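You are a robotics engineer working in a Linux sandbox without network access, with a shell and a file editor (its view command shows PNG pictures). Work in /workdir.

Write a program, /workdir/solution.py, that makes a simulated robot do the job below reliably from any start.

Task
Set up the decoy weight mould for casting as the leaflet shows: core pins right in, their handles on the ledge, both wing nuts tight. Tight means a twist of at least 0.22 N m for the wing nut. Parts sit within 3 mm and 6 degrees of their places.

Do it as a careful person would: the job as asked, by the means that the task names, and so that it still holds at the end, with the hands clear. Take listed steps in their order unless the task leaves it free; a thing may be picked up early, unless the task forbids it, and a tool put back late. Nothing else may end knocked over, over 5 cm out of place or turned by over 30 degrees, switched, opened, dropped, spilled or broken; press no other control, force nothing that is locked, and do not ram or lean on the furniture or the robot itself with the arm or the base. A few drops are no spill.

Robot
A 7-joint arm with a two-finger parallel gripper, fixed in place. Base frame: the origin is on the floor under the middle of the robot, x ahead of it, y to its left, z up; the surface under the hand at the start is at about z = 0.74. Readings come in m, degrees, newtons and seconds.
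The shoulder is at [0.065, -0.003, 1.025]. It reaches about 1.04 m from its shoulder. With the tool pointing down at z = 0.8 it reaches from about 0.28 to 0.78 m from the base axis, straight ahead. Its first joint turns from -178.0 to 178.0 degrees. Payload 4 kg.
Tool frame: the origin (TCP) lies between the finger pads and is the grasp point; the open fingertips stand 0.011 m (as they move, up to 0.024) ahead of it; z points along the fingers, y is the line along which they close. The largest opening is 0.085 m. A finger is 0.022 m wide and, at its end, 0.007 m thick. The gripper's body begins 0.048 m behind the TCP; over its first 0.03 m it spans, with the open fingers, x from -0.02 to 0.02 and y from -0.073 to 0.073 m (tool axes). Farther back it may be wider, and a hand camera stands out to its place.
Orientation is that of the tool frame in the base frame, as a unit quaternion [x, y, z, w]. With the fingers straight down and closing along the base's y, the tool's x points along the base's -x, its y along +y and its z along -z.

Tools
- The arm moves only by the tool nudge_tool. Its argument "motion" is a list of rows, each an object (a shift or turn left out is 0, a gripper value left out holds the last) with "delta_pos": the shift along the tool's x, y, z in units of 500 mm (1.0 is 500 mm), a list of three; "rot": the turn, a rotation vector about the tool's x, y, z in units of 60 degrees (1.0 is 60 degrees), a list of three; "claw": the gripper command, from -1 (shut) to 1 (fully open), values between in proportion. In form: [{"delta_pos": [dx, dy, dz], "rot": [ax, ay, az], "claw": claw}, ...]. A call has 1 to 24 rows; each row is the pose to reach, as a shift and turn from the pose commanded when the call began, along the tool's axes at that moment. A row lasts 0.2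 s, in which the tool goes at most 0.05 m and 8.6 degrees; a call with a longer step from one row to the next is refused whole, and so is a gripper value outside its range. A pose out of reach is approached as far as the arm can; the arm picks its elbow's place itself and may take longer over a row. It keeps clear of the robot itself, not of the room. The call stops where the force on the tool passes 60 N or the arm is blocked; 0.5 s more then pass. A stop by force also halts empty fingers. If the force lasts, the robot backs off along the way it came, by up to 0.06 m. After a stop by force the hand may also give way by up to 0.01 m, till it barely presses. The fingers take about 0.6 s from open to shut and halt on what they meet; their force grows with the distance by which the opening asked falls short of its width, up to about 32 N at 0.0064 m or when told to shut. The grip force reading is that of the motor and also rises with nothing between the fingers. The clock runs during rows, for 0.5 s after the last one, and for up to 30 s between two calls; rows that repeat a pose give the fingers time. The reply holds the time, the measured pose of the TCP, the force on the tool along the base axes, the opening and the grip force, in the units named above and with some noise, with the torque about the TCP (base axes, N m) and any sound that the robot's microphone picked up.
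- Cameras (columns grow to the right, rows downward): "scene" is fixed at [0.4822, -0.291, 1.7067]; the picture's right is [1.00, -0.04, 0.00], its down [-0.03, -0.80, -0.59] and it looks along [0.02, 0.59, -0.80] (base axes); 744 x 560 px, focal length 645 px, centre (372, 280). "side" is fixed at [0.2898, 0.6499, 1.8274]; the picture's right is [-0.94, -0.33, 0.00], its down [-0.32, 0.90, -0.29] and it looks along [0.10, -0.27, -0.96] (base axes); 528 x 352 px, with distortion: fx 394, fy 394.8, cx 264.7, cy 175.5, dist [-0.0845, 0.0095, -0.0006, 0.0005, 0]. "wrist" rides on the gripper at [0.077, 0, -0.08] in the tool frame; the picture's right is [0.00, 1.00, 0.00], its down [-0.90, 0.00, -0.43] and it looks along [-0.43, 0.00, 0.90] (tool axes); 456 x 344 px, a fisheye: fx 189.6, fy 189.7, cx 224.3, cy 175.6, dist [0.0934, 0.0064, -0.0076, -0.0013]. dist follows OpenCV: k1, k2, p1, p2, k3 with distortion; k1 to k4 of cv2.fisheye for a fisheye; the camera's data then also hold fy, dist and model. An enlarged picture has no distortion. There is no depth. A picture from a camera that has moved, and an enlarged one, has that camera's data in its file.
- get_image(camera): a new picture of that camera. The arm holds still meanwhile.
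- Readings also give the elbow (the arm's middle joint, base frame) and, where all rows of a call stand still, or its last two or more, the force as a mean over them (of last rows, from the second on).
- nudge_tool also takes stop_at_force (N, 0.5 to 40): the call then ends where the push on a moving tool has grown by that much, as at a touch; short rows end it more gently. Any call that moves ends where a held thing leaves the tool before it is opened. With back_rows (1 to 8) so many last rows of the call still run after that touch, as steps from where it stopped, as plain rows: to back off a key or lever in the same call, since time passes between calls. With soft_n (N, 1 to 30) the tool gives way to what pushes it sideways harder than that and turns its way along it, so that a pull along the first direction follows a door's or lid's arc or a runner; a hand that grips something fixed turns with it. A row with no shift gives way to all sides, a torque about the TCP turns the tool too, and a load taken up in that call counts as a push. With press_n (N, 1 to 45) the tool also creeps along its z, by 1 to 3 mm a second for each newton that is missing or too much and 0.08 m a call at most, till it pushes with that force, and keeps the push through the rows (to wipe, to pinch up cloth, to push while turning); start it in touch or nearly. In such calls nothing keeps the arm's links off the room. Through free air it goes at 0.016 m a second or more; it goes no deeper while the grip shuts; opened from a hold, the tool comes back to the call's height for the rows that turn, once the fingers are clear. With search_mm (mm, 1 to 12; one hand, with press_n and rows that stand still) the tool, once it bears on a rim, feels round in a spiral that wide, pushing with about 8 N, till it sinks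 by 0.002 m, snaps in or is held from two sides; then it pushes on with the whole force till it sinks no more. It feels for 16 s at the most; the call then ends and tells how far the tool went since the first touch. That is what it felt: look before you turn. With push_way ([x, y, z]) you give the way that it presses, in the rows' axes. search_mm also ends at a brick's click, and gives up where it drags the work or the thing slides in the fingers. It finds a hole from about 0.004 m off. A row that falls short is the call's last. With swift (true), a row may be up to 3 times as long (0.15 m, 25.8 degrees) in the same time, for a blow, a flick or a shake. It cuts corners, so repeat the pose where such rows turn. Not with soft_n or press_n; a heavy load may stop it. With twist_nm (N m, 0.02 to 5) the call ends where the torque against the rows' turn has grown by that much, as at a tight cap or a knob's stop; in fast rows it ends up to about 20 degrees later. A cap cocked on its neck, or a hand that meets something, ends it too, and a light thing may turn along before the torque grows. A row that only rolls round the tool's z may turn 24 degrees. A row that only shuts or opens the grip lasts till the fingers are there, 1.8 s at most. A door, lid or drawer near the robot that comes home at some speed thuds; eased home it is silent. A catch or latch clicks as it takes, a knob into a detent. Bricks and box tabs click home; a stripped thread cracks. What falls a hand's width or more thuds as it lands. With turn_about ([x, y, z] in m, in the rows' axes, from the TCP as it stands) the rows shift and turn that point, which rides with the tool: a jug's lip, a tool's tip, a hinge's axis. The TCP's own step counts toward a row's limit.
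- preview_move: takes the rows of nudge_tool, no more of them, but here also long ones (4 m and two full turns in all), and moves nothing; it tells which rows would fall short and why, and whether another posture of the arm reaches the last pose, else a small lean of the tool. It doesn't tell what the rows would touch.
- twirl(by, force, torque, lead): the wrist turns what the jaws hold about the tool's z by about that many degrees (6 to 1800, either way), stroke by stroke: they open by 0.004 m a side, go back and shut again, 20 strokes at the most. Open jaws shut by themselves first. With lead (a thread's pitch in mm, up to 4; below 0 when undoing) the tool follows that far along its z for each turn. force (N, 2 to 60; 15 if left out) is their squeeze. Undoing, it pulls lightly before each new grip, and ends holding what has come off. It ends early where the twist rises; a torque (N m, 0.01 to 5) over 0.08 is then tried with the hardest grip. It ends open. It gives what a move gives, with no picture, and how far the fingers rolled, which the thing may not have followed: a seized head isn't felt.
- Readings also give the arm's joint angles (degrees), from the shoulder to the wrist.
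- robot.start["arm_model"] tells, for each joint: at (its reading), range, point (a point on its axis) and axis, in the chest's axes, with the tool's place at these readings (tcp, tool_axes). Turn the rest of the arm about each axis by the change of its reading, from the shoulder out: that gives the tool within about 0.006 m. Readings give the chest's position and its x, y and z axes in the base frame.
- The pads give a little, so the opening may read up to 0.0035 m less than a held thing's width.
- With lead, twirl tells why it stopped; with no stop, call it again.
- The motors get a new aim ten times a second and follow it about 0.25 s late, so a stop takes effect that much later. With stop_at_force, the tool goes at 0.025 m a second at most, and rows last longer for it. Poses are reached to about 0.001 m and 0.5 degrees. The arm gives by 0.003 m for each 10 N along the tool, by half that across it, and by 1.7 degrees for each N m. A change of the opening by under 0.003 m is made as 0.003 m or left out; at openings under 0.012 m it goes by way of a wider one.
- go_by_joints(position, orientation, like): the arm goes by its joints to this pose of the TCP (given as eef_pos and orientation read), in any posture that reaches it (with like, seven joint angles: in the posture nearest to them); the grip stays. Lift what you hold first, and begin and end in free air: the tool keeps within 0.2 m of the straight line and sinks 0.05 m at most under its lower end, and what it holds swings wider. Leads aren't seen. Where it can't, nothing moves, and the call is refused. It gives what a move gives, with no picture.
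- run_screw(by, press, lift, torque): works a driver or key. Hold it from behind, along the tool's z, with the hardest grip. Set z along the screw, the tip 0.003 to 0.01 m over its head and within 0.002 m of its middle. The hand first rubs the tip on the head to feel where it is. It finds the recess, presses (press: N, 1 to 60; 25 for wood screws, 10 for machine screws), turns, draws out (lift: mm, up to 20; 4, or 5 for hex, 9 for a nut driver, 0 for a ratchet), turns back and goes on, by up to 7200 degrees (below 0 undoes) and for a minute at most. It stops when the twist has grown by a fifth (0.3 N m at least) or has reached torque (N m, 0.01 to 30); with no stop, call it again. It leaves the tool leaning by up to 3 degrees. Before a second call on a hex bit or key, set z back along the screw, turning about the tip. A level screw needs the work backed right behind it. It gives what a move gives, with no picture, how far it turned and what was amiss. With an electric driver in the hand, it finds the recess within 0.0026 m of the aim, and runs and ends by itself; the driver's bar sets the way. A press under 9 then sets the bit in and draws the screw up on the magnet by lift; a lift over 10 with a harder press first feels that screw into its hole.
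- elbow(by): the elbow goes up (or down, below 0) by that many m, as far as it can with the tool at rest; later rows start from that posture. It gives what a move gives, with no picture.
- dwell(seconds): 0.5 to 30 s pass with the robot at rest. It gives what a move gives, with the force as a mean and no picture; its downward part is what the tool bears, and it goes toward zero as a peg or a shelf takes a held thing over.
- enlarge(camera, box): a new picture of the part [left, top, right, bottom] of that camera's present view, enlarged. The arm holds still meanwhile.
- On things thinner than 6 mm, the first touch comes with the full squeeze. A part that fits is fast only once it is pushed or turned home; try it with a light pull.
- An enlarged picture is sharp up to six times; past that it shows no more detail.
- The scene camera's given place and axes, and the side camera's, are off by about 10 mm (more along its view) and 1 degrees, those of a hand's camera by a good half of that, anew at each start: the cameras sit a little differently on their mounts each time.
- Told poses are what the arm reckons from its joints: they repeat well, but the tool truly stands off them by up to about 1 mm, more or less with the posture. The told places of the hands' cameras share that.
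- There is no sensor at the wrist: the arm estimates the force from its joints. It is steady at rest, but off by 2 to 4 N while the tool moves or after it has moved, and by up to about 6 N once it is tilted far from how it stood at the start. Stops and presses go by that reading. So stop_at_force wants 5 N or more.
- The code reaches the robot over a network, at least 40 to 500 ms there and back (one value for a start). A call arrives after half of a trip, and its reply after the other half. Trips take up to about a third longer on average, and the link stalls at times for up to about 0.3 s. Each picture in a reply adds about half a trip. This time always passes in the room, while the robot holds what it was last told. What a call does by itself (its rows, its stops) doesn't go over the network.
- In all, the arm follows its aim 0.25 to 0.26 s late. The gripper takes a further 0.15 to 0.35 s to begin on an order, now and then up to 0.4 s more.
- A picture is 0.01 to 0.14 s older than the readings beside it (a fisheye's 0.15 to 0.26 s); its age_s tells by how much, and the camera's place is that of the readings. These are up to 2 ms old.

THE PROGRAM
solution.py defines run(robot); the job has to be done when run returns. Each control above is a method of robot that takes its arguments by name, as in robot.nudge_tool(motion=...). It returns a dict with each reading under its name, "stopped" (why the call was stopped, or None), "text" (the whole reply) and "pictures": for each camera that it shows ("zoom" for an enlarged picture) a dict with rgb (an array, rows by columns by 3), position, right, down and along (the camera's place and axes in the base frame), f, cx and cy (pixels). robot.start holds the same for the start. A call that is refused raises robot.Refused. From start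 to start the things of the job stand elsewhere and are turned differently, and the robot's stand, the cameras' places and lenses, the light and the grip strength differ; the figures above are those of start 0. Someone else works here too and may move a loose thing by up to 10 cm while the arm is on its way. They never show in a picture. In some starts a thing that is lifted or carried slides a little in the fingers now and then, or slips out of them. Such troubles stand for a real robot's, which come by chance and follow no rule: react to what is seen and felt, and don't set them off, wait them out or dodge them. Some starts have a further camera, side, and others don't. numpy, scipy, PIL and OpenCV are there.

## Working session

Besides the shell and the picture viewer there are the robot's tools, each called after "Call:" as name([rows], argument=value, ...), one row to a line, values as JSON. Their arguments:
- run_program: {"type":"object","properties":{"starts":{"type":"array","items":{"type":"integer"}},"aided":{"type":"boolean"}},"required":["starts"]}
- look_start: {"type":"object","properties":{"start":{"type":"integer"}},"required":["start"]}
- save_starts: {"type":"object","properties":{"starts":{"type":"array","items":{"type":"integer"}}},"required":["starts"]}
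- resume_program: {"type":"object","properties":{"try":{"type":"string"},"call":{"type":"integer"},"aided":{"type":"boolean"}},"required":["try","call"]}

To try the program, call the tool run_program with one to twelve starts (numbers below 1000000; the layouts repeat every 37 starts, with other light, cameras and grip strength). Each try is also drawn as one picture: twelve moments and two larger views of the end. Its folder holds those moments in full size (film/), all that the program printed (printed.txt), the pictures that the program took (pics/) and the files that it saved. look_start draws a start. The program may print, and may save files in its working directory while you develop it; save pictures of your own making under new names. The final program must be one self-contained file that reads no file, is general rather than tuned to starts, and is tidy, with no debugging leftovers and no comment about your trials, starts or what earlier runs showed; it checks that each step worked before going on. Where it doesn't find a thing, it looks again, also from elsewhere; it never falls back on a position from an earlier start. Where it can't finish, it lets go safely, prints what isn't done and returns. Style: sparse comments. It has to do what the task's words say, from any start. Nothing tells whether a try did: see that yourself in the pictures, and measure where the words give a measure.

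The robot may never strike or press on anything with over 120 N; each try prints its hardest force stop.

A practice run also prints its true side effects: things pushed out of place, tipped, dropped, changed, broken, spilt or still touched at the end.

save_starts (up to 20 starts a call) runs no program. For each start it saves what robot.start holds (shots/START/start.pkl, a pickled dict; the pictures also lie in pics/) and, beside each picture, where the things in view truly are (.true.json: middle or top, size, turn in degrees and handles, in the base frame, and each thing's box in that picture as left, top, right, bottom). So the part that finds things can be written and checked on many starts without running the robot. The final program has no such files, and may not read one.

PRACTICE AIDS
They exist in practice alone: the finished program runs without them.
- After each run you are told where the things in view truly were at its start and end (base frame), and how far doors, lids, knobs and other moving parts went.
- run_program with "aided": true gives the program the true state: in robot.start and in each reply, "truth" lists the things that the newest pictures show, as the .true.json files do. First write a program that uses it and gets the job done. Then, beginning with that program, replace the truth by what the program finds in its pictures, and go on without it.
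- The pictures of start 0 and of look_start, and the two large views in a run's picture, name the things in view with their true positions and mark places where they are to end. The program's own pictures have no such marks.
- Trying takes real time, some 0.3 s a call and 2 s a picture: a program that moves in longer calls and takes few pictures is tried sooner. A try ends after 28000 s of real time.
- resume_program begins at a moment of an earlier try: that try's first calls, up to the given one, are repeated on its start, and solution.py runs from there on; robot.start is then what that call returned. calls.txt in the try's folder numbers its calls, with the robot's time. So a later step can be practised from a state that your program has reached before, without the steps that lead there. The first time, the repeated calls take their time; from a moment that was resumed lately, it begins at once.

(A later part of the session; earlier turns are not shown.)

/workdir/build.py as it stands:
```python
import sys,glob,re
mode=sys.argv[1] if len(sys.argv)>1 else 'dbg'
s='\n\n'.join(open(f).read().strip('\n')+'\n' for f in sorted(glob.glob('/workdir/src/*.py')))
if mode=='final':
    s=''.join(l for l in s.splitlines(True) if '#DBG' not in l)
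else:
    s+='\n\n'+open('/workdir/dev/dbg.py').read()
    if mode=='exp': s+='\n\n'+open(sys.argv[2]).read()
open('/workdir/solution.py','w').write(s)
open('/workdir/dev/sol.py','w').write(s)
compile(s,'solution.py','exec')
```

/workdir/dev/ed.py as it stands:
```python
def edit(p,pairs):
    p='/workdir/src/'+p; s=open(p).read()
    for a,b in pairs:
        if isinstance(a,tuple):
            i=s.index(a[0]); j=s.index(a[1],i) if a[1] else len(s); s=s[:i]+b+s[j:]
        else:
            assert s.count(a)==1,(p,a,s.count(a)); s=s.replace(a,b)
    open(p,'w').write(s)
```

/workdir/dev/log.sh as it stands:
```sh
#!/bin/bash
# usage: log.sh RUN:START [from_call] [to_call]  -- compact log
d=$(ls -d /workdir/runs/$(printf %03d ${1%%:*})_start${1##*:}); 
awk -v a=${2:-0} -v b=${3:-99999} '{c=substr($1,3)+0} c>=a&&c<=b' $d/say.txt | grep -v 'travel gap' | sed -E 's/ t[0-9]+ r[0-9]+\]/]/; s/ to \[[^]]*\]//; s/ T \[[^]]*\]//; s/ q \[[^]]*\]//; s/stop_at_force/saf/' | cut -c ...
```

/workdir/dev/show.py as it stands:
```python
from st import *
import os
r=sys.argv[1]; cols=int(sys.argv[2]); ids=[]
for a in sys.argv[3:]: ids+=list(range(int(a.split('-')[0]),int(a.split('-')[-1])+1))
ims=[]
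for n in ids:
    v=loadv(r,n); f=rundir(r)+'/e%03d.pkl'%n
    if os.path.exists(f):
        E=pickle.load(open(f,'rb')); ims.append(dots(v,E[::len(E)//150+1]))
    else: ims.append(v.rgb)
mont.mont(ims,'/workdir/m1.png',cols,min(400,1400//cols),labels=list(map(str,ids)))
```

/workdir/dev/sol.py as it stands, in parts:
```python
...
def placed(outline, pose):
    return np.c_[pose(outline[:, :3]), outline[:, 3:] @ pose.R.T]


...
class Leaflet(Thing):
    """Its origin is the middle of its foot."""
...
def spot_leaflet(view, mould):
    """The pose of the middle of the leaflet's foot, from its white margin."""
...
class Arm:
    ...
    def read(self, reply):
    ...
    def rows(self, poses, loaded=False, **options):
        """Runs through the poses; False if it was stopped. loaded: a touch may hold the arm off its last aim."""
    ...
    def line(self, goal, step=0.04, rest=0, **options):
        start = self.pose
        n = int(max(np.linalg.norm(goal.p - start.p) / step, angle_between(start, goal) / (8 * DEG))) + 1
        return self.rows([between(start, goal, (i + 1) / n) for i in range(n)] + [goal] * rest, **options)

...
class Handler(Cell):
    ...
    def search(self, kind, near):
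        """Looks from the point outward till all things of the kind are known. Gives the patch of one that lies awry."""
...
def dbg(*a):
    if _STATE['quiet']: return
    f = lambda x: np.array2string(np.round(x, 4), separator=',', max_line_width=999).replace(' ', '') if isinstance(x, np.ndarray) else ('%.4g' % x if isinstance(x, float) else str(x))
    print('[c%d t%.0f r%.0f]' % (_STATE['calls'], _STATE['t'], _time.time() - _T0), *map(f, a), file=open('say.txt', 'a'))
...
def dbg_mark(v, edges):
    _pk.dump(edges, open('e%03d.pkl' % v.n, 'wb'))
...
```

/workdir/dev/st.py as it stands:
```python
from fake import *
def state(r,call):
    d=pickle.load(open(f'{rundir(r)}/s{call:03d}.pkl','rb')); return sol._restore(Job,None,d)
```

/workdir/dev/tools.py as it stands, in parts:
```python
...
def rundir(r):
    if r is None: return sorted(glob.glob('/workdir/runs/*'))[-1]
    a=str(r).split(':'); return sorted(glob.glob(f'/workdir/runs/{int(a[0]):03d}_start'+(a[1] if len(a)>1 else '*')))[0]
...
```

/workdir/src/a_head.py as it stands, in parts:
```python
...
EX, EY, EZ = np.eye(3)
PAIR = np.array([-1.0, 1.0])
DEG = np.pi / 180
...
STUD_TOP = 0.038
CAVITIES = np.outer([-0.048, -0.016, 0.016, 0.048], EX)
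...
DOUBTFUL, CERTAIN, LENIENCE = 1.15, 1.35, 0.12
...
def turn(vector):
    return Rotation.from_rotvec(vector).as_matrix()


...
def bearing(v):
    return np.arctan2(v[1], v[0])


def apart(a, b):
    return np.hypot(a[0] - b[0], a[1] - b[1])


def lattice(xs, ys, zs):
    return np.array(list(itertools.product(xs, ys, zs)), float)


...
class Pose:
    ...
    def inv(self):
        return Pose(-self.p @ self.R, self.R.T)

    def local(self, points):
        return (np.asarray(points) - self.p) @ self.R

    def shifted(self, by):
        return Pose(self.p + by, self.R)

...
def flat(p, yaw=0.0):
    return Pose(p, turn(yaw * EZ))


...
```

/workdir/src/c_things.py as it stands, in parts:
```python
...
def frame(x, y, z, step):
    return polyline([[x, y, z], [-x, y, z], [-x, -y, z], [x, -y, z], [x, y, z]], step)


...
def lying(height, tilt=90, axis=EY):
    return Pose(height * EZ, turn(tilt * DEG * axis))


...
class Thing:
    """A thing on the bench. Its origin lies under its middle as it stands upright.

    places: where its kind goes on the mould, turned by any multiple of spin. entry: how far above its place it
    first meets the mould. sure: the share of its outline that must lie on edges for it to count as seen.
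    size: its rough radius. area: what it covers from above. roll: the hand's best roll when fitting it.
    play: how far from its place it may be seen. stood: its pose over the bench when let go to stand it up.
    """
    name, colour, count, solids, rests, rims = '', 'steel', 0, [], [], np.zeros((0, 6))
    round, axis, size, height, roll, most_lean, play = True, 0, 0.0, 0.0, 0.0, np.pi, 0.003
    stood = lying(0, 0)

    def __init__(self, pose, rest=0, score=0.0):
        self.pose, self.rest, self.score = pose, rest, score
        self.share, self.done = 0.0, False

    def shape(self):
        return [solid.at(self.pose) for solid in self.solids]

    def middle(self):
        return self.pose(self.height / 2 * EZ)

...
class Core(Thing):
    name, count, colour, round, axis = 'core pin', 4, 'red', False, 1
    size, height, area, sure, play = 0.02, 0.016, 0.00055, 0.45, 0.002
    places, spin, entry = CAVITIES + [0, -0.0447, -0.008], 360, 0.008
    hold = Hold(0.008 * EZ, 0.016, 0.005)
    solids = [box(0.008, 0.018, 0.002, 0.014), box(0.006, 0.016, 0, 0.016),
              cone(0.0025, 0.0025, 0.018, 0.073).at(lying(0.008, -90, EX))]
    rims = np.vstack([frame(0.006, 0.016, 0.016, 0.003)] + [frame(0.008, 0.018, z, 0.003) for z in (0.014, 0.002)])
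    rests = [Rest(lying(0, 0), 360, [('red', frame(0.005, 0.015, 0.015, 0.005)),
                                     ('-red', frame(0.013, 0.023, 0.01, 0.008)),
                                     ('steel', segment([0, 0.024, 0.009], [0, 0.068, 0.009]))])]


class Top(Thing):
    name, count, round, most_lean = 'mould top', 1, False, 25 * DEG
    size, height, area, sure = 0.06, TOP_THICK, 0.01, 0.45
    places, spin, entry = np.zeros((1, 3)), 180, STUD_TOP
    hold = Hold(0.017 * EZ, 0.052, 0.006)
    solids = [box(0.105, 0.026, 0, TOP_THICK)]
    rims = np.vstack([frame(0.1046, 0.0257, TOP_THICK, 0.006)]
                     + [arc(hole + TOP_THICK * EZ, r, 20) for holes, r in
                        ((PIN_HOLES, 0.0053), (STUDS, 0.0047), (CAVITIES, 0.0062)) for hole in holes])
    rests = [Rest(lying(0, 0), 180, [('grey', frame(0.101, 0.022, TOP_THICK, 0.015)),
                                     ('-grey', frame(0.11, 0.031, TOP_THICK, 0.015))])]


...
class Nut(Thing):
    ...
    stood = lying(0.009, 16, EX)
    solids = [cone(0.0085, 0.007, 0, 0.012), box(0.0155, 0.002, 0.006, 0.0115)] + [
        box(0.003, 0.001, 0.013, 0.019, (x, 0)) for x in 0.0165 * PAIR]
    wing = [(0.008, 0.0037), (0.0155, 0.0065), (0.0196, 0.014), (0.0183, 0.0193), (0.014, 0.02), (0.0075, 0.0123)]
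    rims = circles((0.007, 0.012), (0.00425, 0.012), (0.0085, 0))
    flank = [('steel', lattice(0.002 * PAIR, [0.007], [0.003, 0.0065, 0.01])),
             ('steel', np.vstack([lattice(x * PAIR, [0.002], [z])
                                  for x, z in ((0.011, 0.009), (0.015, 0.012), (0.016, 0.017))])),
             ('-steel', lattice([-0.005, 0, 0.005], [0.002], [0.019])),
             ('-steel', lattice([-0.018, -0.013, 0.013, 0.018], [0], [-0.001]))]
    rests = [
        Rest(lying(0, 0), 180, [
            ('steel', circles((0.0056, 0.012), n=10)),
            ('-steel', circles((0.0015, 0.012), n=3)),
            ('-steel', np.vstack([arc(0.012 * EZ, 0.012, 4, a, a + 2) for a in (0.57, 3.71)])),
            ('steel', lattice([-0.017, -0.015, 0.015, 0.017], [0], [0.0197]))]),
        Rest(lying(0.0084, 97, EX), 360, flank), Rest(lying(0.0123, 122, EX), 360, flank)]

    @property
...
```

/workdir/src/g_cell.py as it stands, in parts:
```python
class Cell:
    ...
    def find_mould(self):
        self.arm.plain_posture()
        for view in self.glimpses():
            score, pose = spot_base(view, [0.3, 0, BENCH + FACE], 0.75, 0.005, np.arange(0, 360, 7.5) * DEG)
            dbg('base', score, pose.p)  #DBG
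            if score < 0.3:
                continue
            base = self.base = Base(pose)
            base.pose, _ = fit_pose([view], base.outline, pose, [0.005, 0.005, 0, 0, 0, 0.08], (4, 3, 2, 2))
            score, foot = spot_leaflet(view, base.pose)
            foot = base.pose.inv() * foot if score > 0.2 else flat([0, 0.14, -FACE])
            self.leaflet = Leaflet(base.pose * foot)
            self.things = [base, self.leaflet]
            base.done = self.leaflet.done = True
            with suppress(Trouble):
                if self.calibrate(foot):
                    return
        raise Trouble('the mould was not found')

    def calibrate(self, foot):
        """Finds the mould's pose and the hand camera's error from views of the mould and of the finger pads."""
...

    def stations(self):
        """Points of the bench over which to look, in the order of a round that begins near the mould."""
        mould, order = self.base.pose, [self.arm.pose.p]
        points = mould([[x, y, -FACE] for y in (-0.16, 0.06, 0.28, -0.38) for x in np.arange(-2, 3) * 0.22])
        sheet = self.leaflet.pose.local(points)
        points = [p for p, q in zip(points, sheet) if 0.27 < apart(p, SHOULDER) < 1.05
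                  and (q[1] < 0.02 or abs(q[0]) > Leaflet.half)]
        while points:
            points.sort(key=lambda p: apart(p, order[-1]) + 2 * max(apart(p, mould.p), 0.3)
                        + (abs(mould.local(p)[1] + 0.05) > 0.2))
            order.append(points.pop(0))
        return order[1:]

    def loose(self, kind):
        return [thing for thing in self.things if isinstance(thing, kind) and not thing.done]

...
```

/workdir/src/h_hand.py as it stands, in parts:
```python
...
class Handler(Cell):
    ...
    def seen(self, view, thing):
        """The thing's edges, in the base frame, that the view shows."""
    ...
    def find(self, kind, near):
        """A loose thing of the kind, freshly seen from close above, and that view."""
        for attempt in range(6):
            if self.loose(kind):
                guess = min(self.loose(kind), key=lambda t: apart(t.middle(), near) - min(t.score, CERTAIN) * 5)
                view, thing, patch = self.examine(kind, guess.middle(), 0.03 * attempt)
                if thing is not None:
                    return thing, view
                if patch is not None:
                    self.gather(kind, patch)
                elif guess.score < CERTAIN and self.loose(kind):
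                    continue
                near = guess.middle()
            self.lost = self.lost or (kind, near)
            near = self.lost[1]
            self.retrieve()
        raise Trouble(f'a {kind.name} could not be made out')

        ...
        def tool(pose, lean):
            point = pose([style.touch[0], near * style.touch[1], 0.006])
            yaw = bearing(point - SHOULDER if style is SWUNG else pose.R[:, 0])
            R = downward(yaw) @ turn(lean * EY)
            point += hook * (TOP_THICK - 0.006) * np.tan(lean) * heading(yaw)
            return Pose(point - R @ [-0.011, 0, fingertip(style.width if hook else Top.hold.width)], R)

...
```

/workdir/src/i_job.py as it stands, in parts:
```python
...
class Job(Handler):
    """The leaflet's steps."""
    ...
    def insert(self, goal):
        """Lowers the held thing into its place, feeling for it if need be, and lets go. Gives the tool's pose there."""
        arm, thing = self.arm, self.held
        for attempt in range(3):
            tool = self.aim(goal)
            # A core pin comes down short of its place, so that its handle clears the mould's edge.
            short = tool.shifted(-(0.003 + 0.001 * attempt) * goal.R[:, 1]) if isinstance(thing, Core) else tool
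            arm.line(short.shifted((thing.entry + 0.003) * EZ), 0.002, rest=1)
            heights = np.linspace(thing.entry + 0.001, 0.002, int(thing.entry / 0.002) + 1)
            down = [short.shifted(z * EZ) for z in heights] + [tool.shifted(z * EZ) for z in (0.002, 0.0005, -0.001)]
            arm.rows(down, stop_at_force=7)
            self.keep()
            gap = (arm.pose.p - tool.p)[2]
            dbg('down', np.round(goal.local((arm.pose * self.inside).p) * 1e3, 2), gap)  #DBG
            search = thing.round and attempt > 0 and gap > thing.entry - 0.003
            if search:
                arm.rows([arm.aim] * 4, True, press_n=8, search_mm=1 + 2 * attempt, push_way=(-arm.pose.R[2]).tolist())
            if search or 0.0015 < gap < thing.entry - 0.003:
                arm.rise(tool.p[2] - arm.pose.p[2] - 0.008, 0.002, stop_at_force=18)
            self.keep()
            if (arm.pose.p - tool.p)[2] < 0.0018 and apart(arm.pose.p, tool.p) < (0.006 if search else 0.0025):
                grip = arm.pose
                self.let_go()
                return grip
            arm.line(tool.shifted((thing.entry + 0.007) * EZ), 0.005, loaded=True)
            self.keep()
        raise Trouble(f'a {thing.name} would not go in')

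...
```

```bash
cd /workdir && cat > dev/t_topdown.py <<'EOF'
import re,glob,sys,numpy as np
R=[]
for f in sorted(glob.glob('/workdir/runs/0[2-9]*_start*/say.txt')):
    s=int(re.search(r'start(\d+)',f).group(1)); yaw=np.radians(-90 if s%37 in (2,6,15,18) else -45)
    X=np.array([np.cos(yaw),np.sin(yaw)]); Y=np.array([-np.sin(yaw),np.cos(yaw)])
    L=open(f).read().split('\n'); on=False
    for l in L:
        if 'in hand' in l: on='mould top' in l
        if not on: continue
        if '] sight' in l: sg=np.array(eval(re.search(r'sight \d+ (\[[^]]*\])',l).group(1)))
        if "'stop_at_force': 7" in l: e=np.array(eval(re.search(r'err (\[[^]]*\])',l).group(1)))
        if '] down' in l:
            gap=float(l.split()[-1])*1e3; on=False
            R.append((f.split('/')[-2],sg[:2]@X,sg[:2]@Y,e[:2]@X,e[:2]@Y,gap))
for r in sorted(R,key=lambda r:r[2]+r[4]): print('%s sight %.1f %.1f err %.1f %.1f  y %.1f gap %.1f'%(r[0],*r[1:5],r[2]+r[4],r[5]))
EOF
python3 dev/t_topdown.py
```

```text
035_start301 sight -0.4 -0.3 err 0.2 -0.6  y -1.0 gap 17.2
035_start313 sight 0.1 -0.6 err 0.1 -0.4  y -1.0 gap -0.6
029_start161 sight 0.3 -0.7 err 0.2 -0.2  y -1.0 gap 0.6
038_start308 sight -0.0 -0.4 err 0.1 -0.6  y -0.9 gap 4.5
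038_start308 sight 0.0 -0.4 err 0.1 -0.4  y -0.8 gap 4.4
038_start308 sight -0.1 -0.5 err 0.4 -0.2  y -0.7 gap 4.0
038_start302 sight -1.4 -0.3 err 0.5 -0.2  y -0.5 gap -0.3
038_start308 sight 0.0 -0.3 err 0.8 -0.2  y -0.5 gap 7.6
038_start308 sight 0.3 -0.4 err -0.1 -0.1  y -0.5 gap 4.9
026_start113 sight -0.2 -0.3 err 0.1 -0.2  y -0.5 gap 7.4
038_start311 sight -0.0 -0.4 err 0.1 -0.0  y -0.4 gap 6.7
022_start3 sight -0.5 0.0 err 0.6 -0.4  y -0.4 gap -0.7
038_start308 sight -0.1 -0.7 err -0.2 0.4  y -0.4 gap 5.0
027_start119 sight 0.3 -0.3 err 0.1 -0.0  y -0.3 gap -0.2
029_start200 sight -0.2 0.5 err 0.1 -0.8  y -0.3 gap 6.9
035_start301 sight -0.9 -0.1 err 0.2 -0.1  y -0.2 gap 5.7
031_start230 sight -0.0 0.1 err 0.2 -0.2  y -0.1 gap 0.7
025_start86 sight -0.5 -0.5 err 0.3 0.4  y -0.1 gap -0.9
026_start126 sight 0.1 -0.5 err -0.3 0.4  y -0.1 gap 8.1
031_start272 sight -0.0 0.0 err -0.2 -0.1  y -0.1 gap 0.1
038_start308 sight 0.1 -0.7 err -0.8 0.6  y -0.1 gap -0.5
026_start130 sight -1.0 0.3 err 0.4 -0.4  y -0.0 gap -0.5
038_start304 sight -0.2 0.6 err -0.6 -0.6  y 0.0 gap 7.5
038_start346 sight -0.7 0.0 err 0.2 0.1  y 0.1 gap 0.4
035_start309 sight -0.2 0.2 err 0.4 -0.1  y 0.1 gap -0.4
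029_start194 sight -0.6 0.0 err -0.1 0.1  y 0.1 gap -0.8
024_start54 sight -0.8 -0.6 err 0.1 0.7  y 0.2 gap 0.2
025_start80 sight 0.6 -0.3 err -0.1 0.5  y 0.2 gap -0.1
020_start1 sight -0.3 0.1 err 0.3 0.1  y 0.2 gap 0.1
024_start37 sight 0.0 0.0 err -0.2 0.2  y 0.2 gap -0.8
024_start46 sight 0.5 -0.1 err -0.3 0.4  y 0.3 gap -0.4
029_start235 sight 0.2 0.1 err 0.5 0.2  y 0.3 gap 0.1
025_start84 sight 0.3 0.2 err 0.3 0.3  y 0.5 gap -0.8
038_start305 sight -0.5 0.1 err 0.8 0.4  y 0.5 gap 0.9
025_start81 sight -0.7 -0.1 err -0.1 0.6  y 0.5 gap 1.2
029_start193 sight -0.5 0.6 err 0.4 -0.1  y 0.5 gap -0.4
031_start225 sight -0.1 -0.1 err -0.5 0.6  y 0.6 gap -0.2
025_start88 sight -0.0 0.3 err 0.3 0.3  y 0.6 gap 0.4
031_start231 sight 0.0 -0.0 err -0.4 0.6  y 0.6 gap 0.4
022_start18 sight 0.2 0.5 err 0.5 0.1  y 0.6 gap -0.0
026_start127 sight 0.2 -0.1 err -0.1 0.7  y 0.6 gap -0.2
024_start41 sight -0.3 0.5 err 0.3 0.1  y 0.7 gap 0.1
035_start307 sight -0.2 -0.2 err 0.4 0.9  y 0.7 gap 0.3
035_start301 sight -0.4 0.5 err -0.6 0.2  y 0.7 gap -0.9
035_start298 sight -0.3 0.2 err -0.5 0.5  y 0.8 gap -0.0
026_start116 sight -0.2 0.3 err 0.2 0.5  y 0.8 gap 1.1
029_start198 sight -0.1 0.0 err 0.4 0.8  y 0.8 gap -0.2
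038_start304 sight -0.3 0.2 err -0.1 0.6  y 0.8 gap -0.2
025_start85 sight 0.1 0.1 err -0.2 0.8  y 0.8 gap 0.0
```

```bash
cd /workdir && W=230 bash dev/log.sh 38:305 205 275 | grep -E "scan|patch|gather|TROUBLE|plan|gripped|standoff"; python3 dev/show.py 38:308 3 66-71
```

```text
[c217] scan 76 [('wing nut', 2, [1.0, 0.28], [0.891, 0.342, 0.747]), ('wing nut', 2, [0.79, 0.41], [0.956, 0.282, 0.747]), ('wing nut', 2, [0.79, 0.4], [0.934, 0.303, 0.747])]
[c219] scan 77 [('wing nut', 2, [1.0, 0.42], [0.997, 0.243, 0.747]), ('wing nut', 1, [0.98, 0.39], [0.822, 0.412, 0.747]), ('wing nut', 2, [0.98, 0.38], [0.889, 0.344, 0.747]), ('wing nut', 1, [0.96, 0.36], [0.8, 0.433, 0.747]), (
[c221] scan 78 [('wing nut', 2, [1.0, 0.37], [0.894, 0.339, 0.747]), ('wing nut', 2, [0.79, 0.39], [0.93, 0.306, 0.747])]
[c221] gather wing nut width 0.03654 z -1.11e-16 lean 37 slack 0.02
[c225] gripped 0 off [13.29,-0.16,-18.45]
[c229] scan 79 [('wing nut', 2, [1.0, 0.41], [0.897, 0.342, 0.747]), ('wing nut', 1, [1.0, 0.38], [0.827, 0.411, 0.747]), ('wing nut', 2, [0.82, 0.5], [0.96, 0.284, 0.747]), ('wing nut', 1, [0.72, 0.53], [0.806, 0.432, 0.747])]
[c231] scan 80 [('wing nut', 2, [1.0, 0.35], [0.896, 0.343, 0.747]), ('wing nut', 1, [0.85, 0.42], [0.956, 0.284, 0.747]), ('wing nut', 2, [0.79, 0.4], [0.923, 0.318, 0.747])]
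[c233] scan 81 [('wing nut', 2, [1.0, 0.4], [0.895, 0.344, 0.747]), ('wing nut', 2, [0.94, 0.4], [0.821, 0.417, 0.747]), ('wing nut', 2, [0.82, 0.45], [0.961, 0.283, 0.747]), ('wing nut', 2, [0.8, 0.46], [0.936, 0.306, 0.747])]
[c235] scan 82 [('wing nut', 2, [1.0, 0.35], [0.899, 0.34, 0.747]), ('wing nut', 1, [0.85, 0.41], [0.954, 0.286, 0.747]), ('wing nut', 2, [0.79, 0.38], [0.921, 0.32, 0.747])]
[c237] scan 83 [('wing nut', 2, [0.9, 0.45], [0.909, 0.331, 0.747]), ('wing nut', 1, [0.97, 0.37], [0.827, 0.413, 0.747]), ('wing nut', 2, [0.84, 0.44], [0.955, 0.288, 0.747])]
[c239] scan 84 [('wing nut', 2, [1.0, 0.31], [0.895, 0.343, 0.747]), ('wing nut', 2, [0.89, 0.35], [0.933, 0.308, 0.747]), ('wing nut', 1, [0.8, 0.43], [0.968, 0.273, 0.747])]
[c241] scan 85 [('wing nut', 2, [1.0, 0.42], [0.898, 0.341, 0.747]), ('wing nut', 1, [0.98, 0.41], [0.825, 0.413, 0.747]), ('wing nut', 2, [0.82, 0.44], [0.954, 0.289, 0.747])]
[c243] scan 86 [('wing nut', 2, [1.0, 0.32], [0.898, 0.341, 0.747]), ('wing nut', 1, [0.85, 0.42], [0.956, 0.285, 0.747]), ('wing nut', 2, [0.9, 0.37], [0.924, 0.317, 0.747])]
[c245] scan 87 [('wing nut', 2, [1.0, 0.41], [0.897, 0.341, 0.747]), ('wing nut', 2, [0.83, 0.51], [0.948, 0.295, 0.747]), ('wing nut', 1, [0.89, 0.43], [0.829, 0.412, 0.747])]
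[c247] scan 88 [('wing nut', 2, [1.0, 0.33], [0.898, 0.341, 0.747]), ('wing nut', 1, [0.85, 0.4], [0.953, 0.287, 0.747]), ('wing nut', 2, [0.79, 0.41], [0.924, 0.317, 0.747])]
[c249] scan 89 [('wing nut', 1, [0.98, 0.43], [0.804, 0.435, 0.747]), ('wing nut', 2, [1.0, 0.38], [0.893, 0.346, 0.747]), ('wing nut', 1, [0.99, 0.38], [0.826, 0.413, 0.747]), ('wing nut', 2, [0.89, 0.46], [0.916, 0.324, 0.747]),
[c251] scan 90 [('wing nut', 2, [1.0, 0.34], [0.895, 0.343, 0.747]), ('wing nut', 1, [0.85, 0.38], [0.948, 0.293, 0.747]), ('wing nut', 2, [0.79, 0.39], [0.92, 0.321, 0.747])]
[c253] scan 91 [('pouring cup', 0, [1.0, 0.75], [0.78, 0.291, 0.755]), ('wing nut', 1, [0.99, 0.39], [0.826, 0.412, 0.747]), ('wing nut', 2, [0.87, 0.46], [0.932, 0.309, 0.747]), ('wing nut', 2, [0.94, 0.39], [0.897, 0.341, 0.747]
[c253] TROUBLE a wing nut could not be made out
[c259] scan 95 [('wing nut', 2, [1.0, 0.27], [0.825, 0.409, 0.747]), ('wing nut', 1, [0.96, 0.26], [0.801, 0.435, 0.747]), ('wing nut', 2, [0.87, 0.29], [0.775, 0.462, 0.747])]
[c261] scan 96 [('pouring cup', 0, [0.87, 0.55], [0.78, 0.291, 0.755]), ('wing nut', 1, [0.87, 0.63], [0.813, 0.427, 0.747]), ('wing nut', 1, [0.88, 0.39], [0.834, 0.406, 0.747]), ('wing nut', 2, [0.81, 0.39], [0.941, 0.301, 0.747
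[c263] scan 97 [('wing nut', 2, [0.82, 0.4], [0.81, 0.431, 0.747]), ('wing nut', 2, [0.96, 0.26], [0.827, 0.406, 0.747])]
[c265] scan 98 [('wing nut', 1, [0.89, 0.67], [0.804, 0.435, 0.747]), ('wing nut', 2, [1.0, 0.37], [0.825, 0.409, 0.747]), ('wing nut', 2, [0.82, 0.41], [0.912, 0.329, 0.747])]
[c267] scan 99 [('wing nut', 2, [1.0, 0.26], [0.826, 0.408, 0.747]), ('wing nut', 1, [0.83, 0.35], [0.8, 0.44, 0.747])]
[c269] scan 100 [('wing nut', 2, [0.96, 0.44], [0.827, 0.409, 0.747]), ('wing nut', 2, [0.87, 0.44], [0.802, 0.439, 0.747])]
[c271] scan 101 [('wing nut', 1, [0.87, 0.5], [0.778, 0.458, 0.747]), ('wing nut', 2, [1.0, 0.34], [0.824, 0.41, 0.747])]
[c273] scan 102 [('pouring cup', 0, [0.9, 0.73], [0.78, 0.291, 0.755]), ('wing nut', 2, [0.99, 0.35], [0.826, 0.41, 0.747]), ('wing nut', 2, [0.93, 0.39], [0.91, 0.33, 0.747]), ('wing nut', 2, [0.82, 0.46], [0.803, 0.438, 0.747]),
[c275] scan 103 [('wing nut', 0, [1.0, 0.64], [0.714, 0.045, 0.75]), ('wing nut', 0, [1.0, 0.63], [0.704, -0.012, 0.75])]
[c275] plan wing nut lean 0 slack 0.018 cost 1.4
```

```bash
cd /workdir && python3 dev/show.py 38:305 3 76-81; grep -E "scan" runs/038_start305/say.txt | head -16 | sed -E "s/\[([0-9.]+), ([0-9.]+)\], /\1 \2 /g; s/'//g; s/pouring |wing |guide |brass //g" | cut -c1-420
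```

```text
[c15 t33 r27] scan 6 [(core pin, 0, 1.0 0.77 [0.456, 0.286, 0.748]), (cup, 0, 1.0 0.85 [0.582, 0.189, 0.755]), (cup, 0, 0.87 0.52 [0.454, 0.206, 0.755]), (collar, 0, 1.0 0.78 [0.615, 0.062, 0.744])]
[c17 t40 r42] scan 7 [(core pin, 0, 1.0 0.69 [0.414, 0.362, 0.748]), (core pin, 0, 1.0 0.67 [0.355, 0.393, 0.748]), (core pin, 0, 1.0 0.6 [0.456, 0.285, 0.748]), (cup, 0, 0.9 0.53 [0.453, 0.206, 0.755])]
[c19 t47 r53] scan 8 [(pin block, 0, 1.0 0.94 [0.554, 0.499, 0.746]), (pin, 0, 1.0 0.5 [0.559, 0.445, 0.759]), (pin, 0, 1.0 0.49 [0.51, 0.532, 0.759]), (pin, 0, 0.73 0.42 [0.548, 0.34, 0.756])]
[c21 t52 r65] scan 9 [(cup, 0, 0.99 0.75 [0.78, 0.29, 0.755]), (collar, 0, 1.0 0.89 [0.83, 0.311, 0.744]), (nut, 1, 0.86 0.4 [0.84, 0.401, 0.747]), (pin, 0, 0.72 0.46 [0.627, 0.391, 0.754])]
[c23 t59 r75] scan 10 [(nut, 1, 1.0 0.42 [0.918, 0.322, 0.747]), (nut, 1, 0.82 0.49 [0.942, 0.298, 0.747]), (nut, 1, 0.85 0.45 [0.971, 0.271, 0.747])]
[c25 t65 r88] scan 11 [(collar, 0, 1.0 0.81 [0.616, 0.063, 0.744]), (nut, 0, 1.0 0.69 [0.704, -0.012, 0.75]), (nut, 0, 1.0 0.68 [0.714, 0.045, 0.75])]
[c27 t71 r95] scan 12 []
[c29 t76 r103] scan 13 [(mould top, 0, 1.0 0.87 [0.97, 0.033, 0.751])]
[c31 t83 r109] scan 14 [(cup, 0, 0.88 0.53 [0.306, 0.567, 0.755]), (pin, 0, 1.0 0.62 [0.509, 0.531, 0.759])]
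[c33 t87 r118] scan 15 [(core pin, 0, 1.0 0.81 [0.252, 0.418, 0.748]), (core pin, 0, 1.0 0.74 [0.354, 0.393, 0.748]), (cup, 0, 1.0 0.92 [0.306, 0.566, 0.755]), (cup, 1, 0.64 0.54 [0.389, 0.344, 0.752])]
[c37 t98 r124] scan 17 [(pin block, 0, 0.9 0.94 [0.554, 0.499, 0.746]), (pin, 0, 1.0 0.67 [0.559, 0.444, 0.759])]
[c56 t128 r145] scan 24 [(pin block, 0, 0.93 0.89 [0.554, 0.499, 0.746]), (pin, 0, 1.0 0.75 [0.51, 0.531, 0.759])]
[c74 t163 r173] scan 29 [(core pin, 0, 1.0 0.59 [0.455, 0.285, 0.748]), (cup, 0, 0.95 0.71 [0.453, 0.206, 0.755])]
[c91 t191 r194] scan 34 [(core pin, 0, 1.0 0.62 [0.414, 0.363, 0.748])]
[c108 t221 r218] scan 39 [(core pin, 0, 1.0 0.6 [0.354, 0.393, 0.748])]
[c125 t255 r245] scan 44 [(core pin, 0, 1.0 0.54 [0.252, 0.418, 0.748])]
```

View /workdir/m1.png

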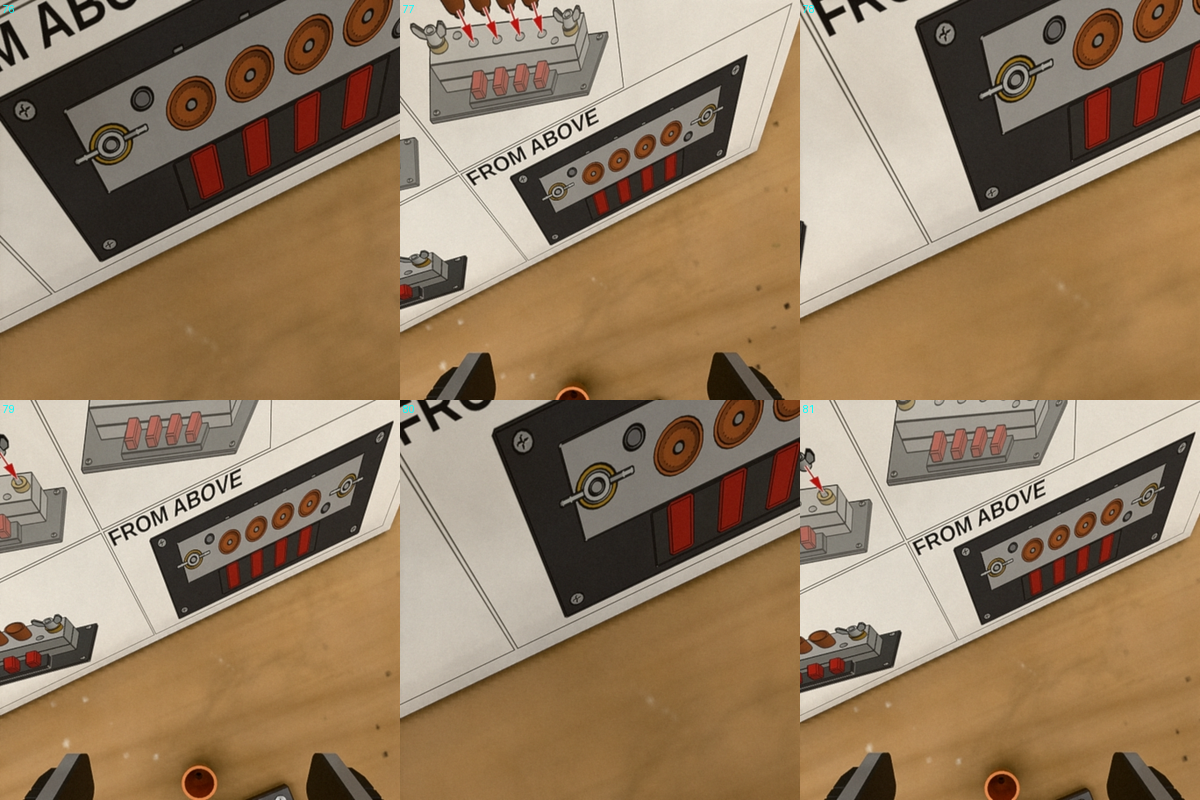

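```bash
cd /workdir && cat dev/t_leaf.py dev/mklay.py | head -60; cat dev/st.py; python3 - <<'EOF'
import json
for f in ('scene','side','wrist'):
    for t in json.load(open(f'/workdir/shots/305/pics/000_{f}.true.json'))['things']:
        if 'leaf' in t['name']: print(f,t)
EOF
```

```text
from tools import *
import time
ims=[]
for i in range(20):
    s=pickle.load(open(f'/workdir/shots/{i}/start.pkl','rb')); v=View(s['pictures']['scene']); t=time.time()
    sc,m=spot_base(v,[.3,0,BENCH+FACE],.75,.005,np.arange(0,360,7.5)*DEG)
    m,sh=fit_pose([v], base_outline, m, [0.005, 0.005, 0, 0, 0, 0.08], (4, 3, 2, 2))
    s2,f=spot_leaflet(v,m); l=m.inv()*f
    print(i,round(sh,2),round(bearing(m.R[:,0])/DEG),round(s2,2),l.p.round(3),round(bearing(l.R[:,0])/DEG),round(time.time()-t,1))
    x=LEAFLET_HALF*EX; o=np.vstack([segment(-x,x,30),segment(LEAFLET_SLANT-x,LEAFLET_SLANT+x,30),segment(-x,LEAFLET_SLANT-x,20),segment(x,LEAFLET_SLANT+x,20)])
    im=v.rgb.copy()
    for u in v.px(placed(o,f)[:,:3]): cv2.circle(im,tuple(u.astype(int)),3,(0,0,255),-1)
    ims.append(im)
mont.mont(ims,'/workdir/m1.png',5,300)
from tools import *
import json
out={}
for i in range(20):
    s=pickle.load(open(f'/workdir/shots/{i}/start.pkl','rb')); v=View(s['pictures']['scene'])
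    sc,pose=spot_base(v,[.3,0,BENCH+FACE],.75,.005,np.arange(0,360,7.5)*DEG)
    b=Base(pose); pose,_=fit_pose([v],b.outline,pose,[.005,.005,0,0,0,.08],(4,3,2,2))
    sc2,foot=spot_leaflet(v,pose)
    T={}
    for f in glob.glob(f'/workdir/shots/{i}/pics/*.true.json'):
        for u in json.load(open(f))['things']: T[u['name'],tuple(u['centre'])]=u
    out[i]=dict(base=(pose.p,pose.R),foot=(foot.p,foot.R),things=list(T.values()))
pickle.dump(out,open('/workdir/dev/layouts.pkl','wb'))
from fake import *
def state(r,call):
    d=pickle.load(open(f'{rundir(r)}/s{call:03d}.pkl','rb')); return sol._restore(Job,None,d)
```

```bash
cd /workdir/dev && cat > t_leaf2.py <<'EOF'
from st import *
truth={'35:298':(0.805,-0.023,-88),'35:301':(0.679,0.483,-44),'35:307':(0.807,0.371,-36),'35:309':(0.839,0.49,-28),'35:313':(0.74,0.549,-50),
'38:304':(0.855,0.451,-49),'38:346':(0.834,0.481,-26),'38:305':(0.936,0.437,-43),'38:311':(0.809,-0.156,-85),'38:302':(0.893,-0.02,-89),'38:308':(0.768,0.618,-51)}
for r,(x,y,a) in truth.items():
    f=sorted(glob.glob(rundir(r)+'/s0*.pkl'))[1]; j=state(r,int(f[-7:-4]))
    T=flat([x,y,.873],a*DEG)*Pose(-Leaflet.slant/2); e=T.inv()*j.leaflet.pose; l=j.base.pose.inv()*T
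    print(r,'err mm',np.round(e.p*1e3),round(bearing(e.R[:,0])/DEG,1),'| true foot in mould',l.p.round(3),round(bearing(l.R[:,0])/DEG))
EOF
python3 t_leaf2.py
```

```text
35:298 err mm [-12. -12.  -4.] 0.1 | true foot in mould [-0.105  0.201 -0.022] 2
35:301 err mm [-12. -18.  -4.] -2.1 | true foot in mould [-0.042  0.167 -0.022] 2
35:307 err mm [-22. -17.  -5.] 0.5 | true foot in mould [ 0.092  0.18  -0.021] 9
35:309 err mm [-17. -22.  -4.] 0.7 | true foot in mould [ 0.04   0.189 -0.022] 17
35:313 err mm [ 17. -15.  -4.] -0.4 | true foot in mould [-0.05   0.207 -0.022] -5
38:304 err mm [-28. -21.  -4.] 2.3 | true foot in mould [ 0.002  0.22  -0.022] -4
38:346 err mm [-33.  -8.  -3.] -3.8 | true foot in mould [ 0.043  0.179 -0.023] 19
38:305 err mm [ 28. -10.  -5.] -3.4 | true foot in mould [ 0.073  0.218 -0.021] 2
38:311 err mm [-10.  -8.  -4.] 1.8 | true foot in mould [-0.069  0.204 -0.022] 5
38:302 err mm [-20. -19.  -4.] -1.4 | true foot in mould [ 0.042  0.188 -0.022] 1
38:308 err mm [-17. -22.  -5.] 0.3 | true foot in mould [-0.031  0.227 -0.021] -6
```

```bash
cd /workdir && cat > /tmp/e4.py <<'EOF'
import sys; sys.path.insert(0,'/workdir/dev')
from ed import edit
edit('g_cell.py',[
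("""                if self.calibrate(foot):
                    return
""","""                if self.calibrate(foot):
                    return self.find_leaflet()
"""),
("""    def stations(self):""","""    def find_leaflet(self):
        view = self.view(self.leaflet.pose([0, -0.02, 0.04]), 0.3, 0.3)
        if view is not None:
            score, foot = spot_leaflet(view, self.base.pose)
            dbg('leaflet', view.n, score, foot.p, bearing(foot.R[:, 0]) / DEG, 'was', self.leaflet.pose.local(foot.p))  #DBG
            dbg_mark(view, placed(frame(0.21, 0.1485, 0, 0.01), foot * Pose(Leaflet.slant / 2, turn(60 * DEG * EX))))  #DBG
            if score > 0.3:
                self.leaflet.pose = foot

    def stations(self):"""),
])
edit('c_things.py',[
("""             ('-steel', lattice([-0.005, 0, 0.005], [0.002], [0.019])),
""","""             ('-steel', lattice([-0.005, 0, 0.005], [0.002], [0.019])),
             ('-steel', lattice(0.026 * PAIR, [0.002], [0.006, 0.011, 0.016])),
"""),
("""    play: how far from its place it may be seen. stood: its pose over the bench when let go to stand it up.
""","""    play: how far from its place it may be seen. stood: its pose over the bench when let go to stand it up.
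    aside: how far from its place, along the mould's y, it comes down so as to clear its neighbours.
"""),
("    stood = lying(0, 0)\n","    stood, aside = lying(0, 0), 0.0\n"),
("places, spin, entry = CAVITIES + [0, -0.0447, -0.008], 360, 0.008","places, spin, entry, aside = CAVITIES + [0, -0.0447, -0.008], 360, 0.008, -0.003"),
("places, spin, entry = np.zeros((1, 3)), 180, STUD_TOP","places, spin, entry, aside = np.zeros((1, 3)), 180, STUD_TOP, 0.0007"),
])
edit('i_job.py',[
(("            # A core pin comes down short","            arm.rows(down"),
"""            aside = thing.aside * (1 + attempt / 3) * self.base.pose.R[:, 1]
            heights = np.linspace(thing.entry + 0.001, 0.002, int(thing.entry / 0.002) + 1)
            down = [tool.shifted(z * EZ + aside * (z < 0.016)) for z in heights]
            down += [tool.shifted(z * EZ) for z in (0.002, 0.0005, -0.001)]
            arm.line(down[0].shifted(0.002 * EZ), 0.002, rest=1)
"""),
])
edit('h_hand.py',[
("""                guess = min(self.loose(kind), key=lambda t: apart(t.middle(), near) - min(t.score, CERTAIN) * 5)
""","""                guess = min(self.loose(kind), key=lambda t: apart(t.middle(), near) - 5 * min(t.score, CERTAIN + 0.15))
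"""),
])
EOF
python3 /tmp/e4.py; sed -n '/def insert/,/raise Trouble/p' src/i_job.py; cat > dev/e_leaf.py <<'EOF'
def run(robot):
    job = Job(robot)
    job.find_mould()
    print(job.leaflet.pose.p.round(3), round(bearing(job.leaflet.pose.R[:, 0]) / DEG, 1), job.leaflet.pose(Leaflet.slant / 2).round(3))
EOF
python3 build.py exp dev/e_leaf.py
```

```text
    def insert(self, goal):
        """Lowers the held thing into its place, feeling for it if need be, and lets go. Gives the tool's pose there."""
        arm, thing = self.arm, self.held
        for attempt in range(3):
            tool = self.aim(goal)
            aside = thing.aside * (1 + attempt / 3) * self.base.pose.R[:, 1]
            heights = np.linspace(thing.entry + 0.001, 0.002, int(thing.entry / 0.002) + 1)
            down = [tool.shifted(z * EZ + aside * (z < 0.016)) for z in heights]
            down += [tool.shifted(z * EZ) for z in (0.002, 0.0005, -0.001)]
            arm.line(down[0].shifted(0.002 * EZ), 0.002, rest=1)
            arm.rows(down, stop_at_force=7)
            self.keep()
            gap = (arm.pose.p - tool.p)[2]
            dbg('down', np.round(goal.local((arm.pose * self.inside).p) * 1e3, 2), gap)  #DBG
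            search = thing.round and attempt > 0 and gap > thing.entry - 0.003
            if search:
                arm.rows([arm.aim] * 4, True, press_n=8, search_mm=1 + 2 * attempt, push_way=(-arm.pose.R[2]).tolist())
            if search or 0.0015 < gap < thing.entry - 0.003:
                arm.rise(tool.p[2] - arm.pose.p[2] - 0.008, 0.002, stop_at_force=18)
            self.keep()
            if (arm.pose.p - tool.p)[2] < 0.0018 and apart(arm.pose.p, tool.p) < (0.006 if search else 0.0025):
                grip = arm.pose
                self.let_go()
                return grip
            arm.line(tool.shifted((thing.entry + 0.007) * EZ), 0.005, loaded=True)
            self.keep()
        raise Trouble(f'a {thing.name} would not go in')
```

```bash
cd /workdir && cat > /tmp/e5.py <<'EOF'
import sys; sys.path.insert(0,'/workdir/dev')
from ed import edit
edit('h_hand.py',[
("""                guess = min(self.loose(kind), key=lambda t: apart(t.middle(), near) - 5 * min(t.score, CERTAIN + 0.15))
""","""                guess = min(self.loose(kind),
                            key=lambda t: apart(t.middle(), near) + 0.7 * bool(t.rest) - 5 * min(t.score, CERTAIN))
"""),
])
EOF
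python3 /tmp/e5.py; python3 build.py exp dev/e_leaf.py
```

```text
(no output)
```

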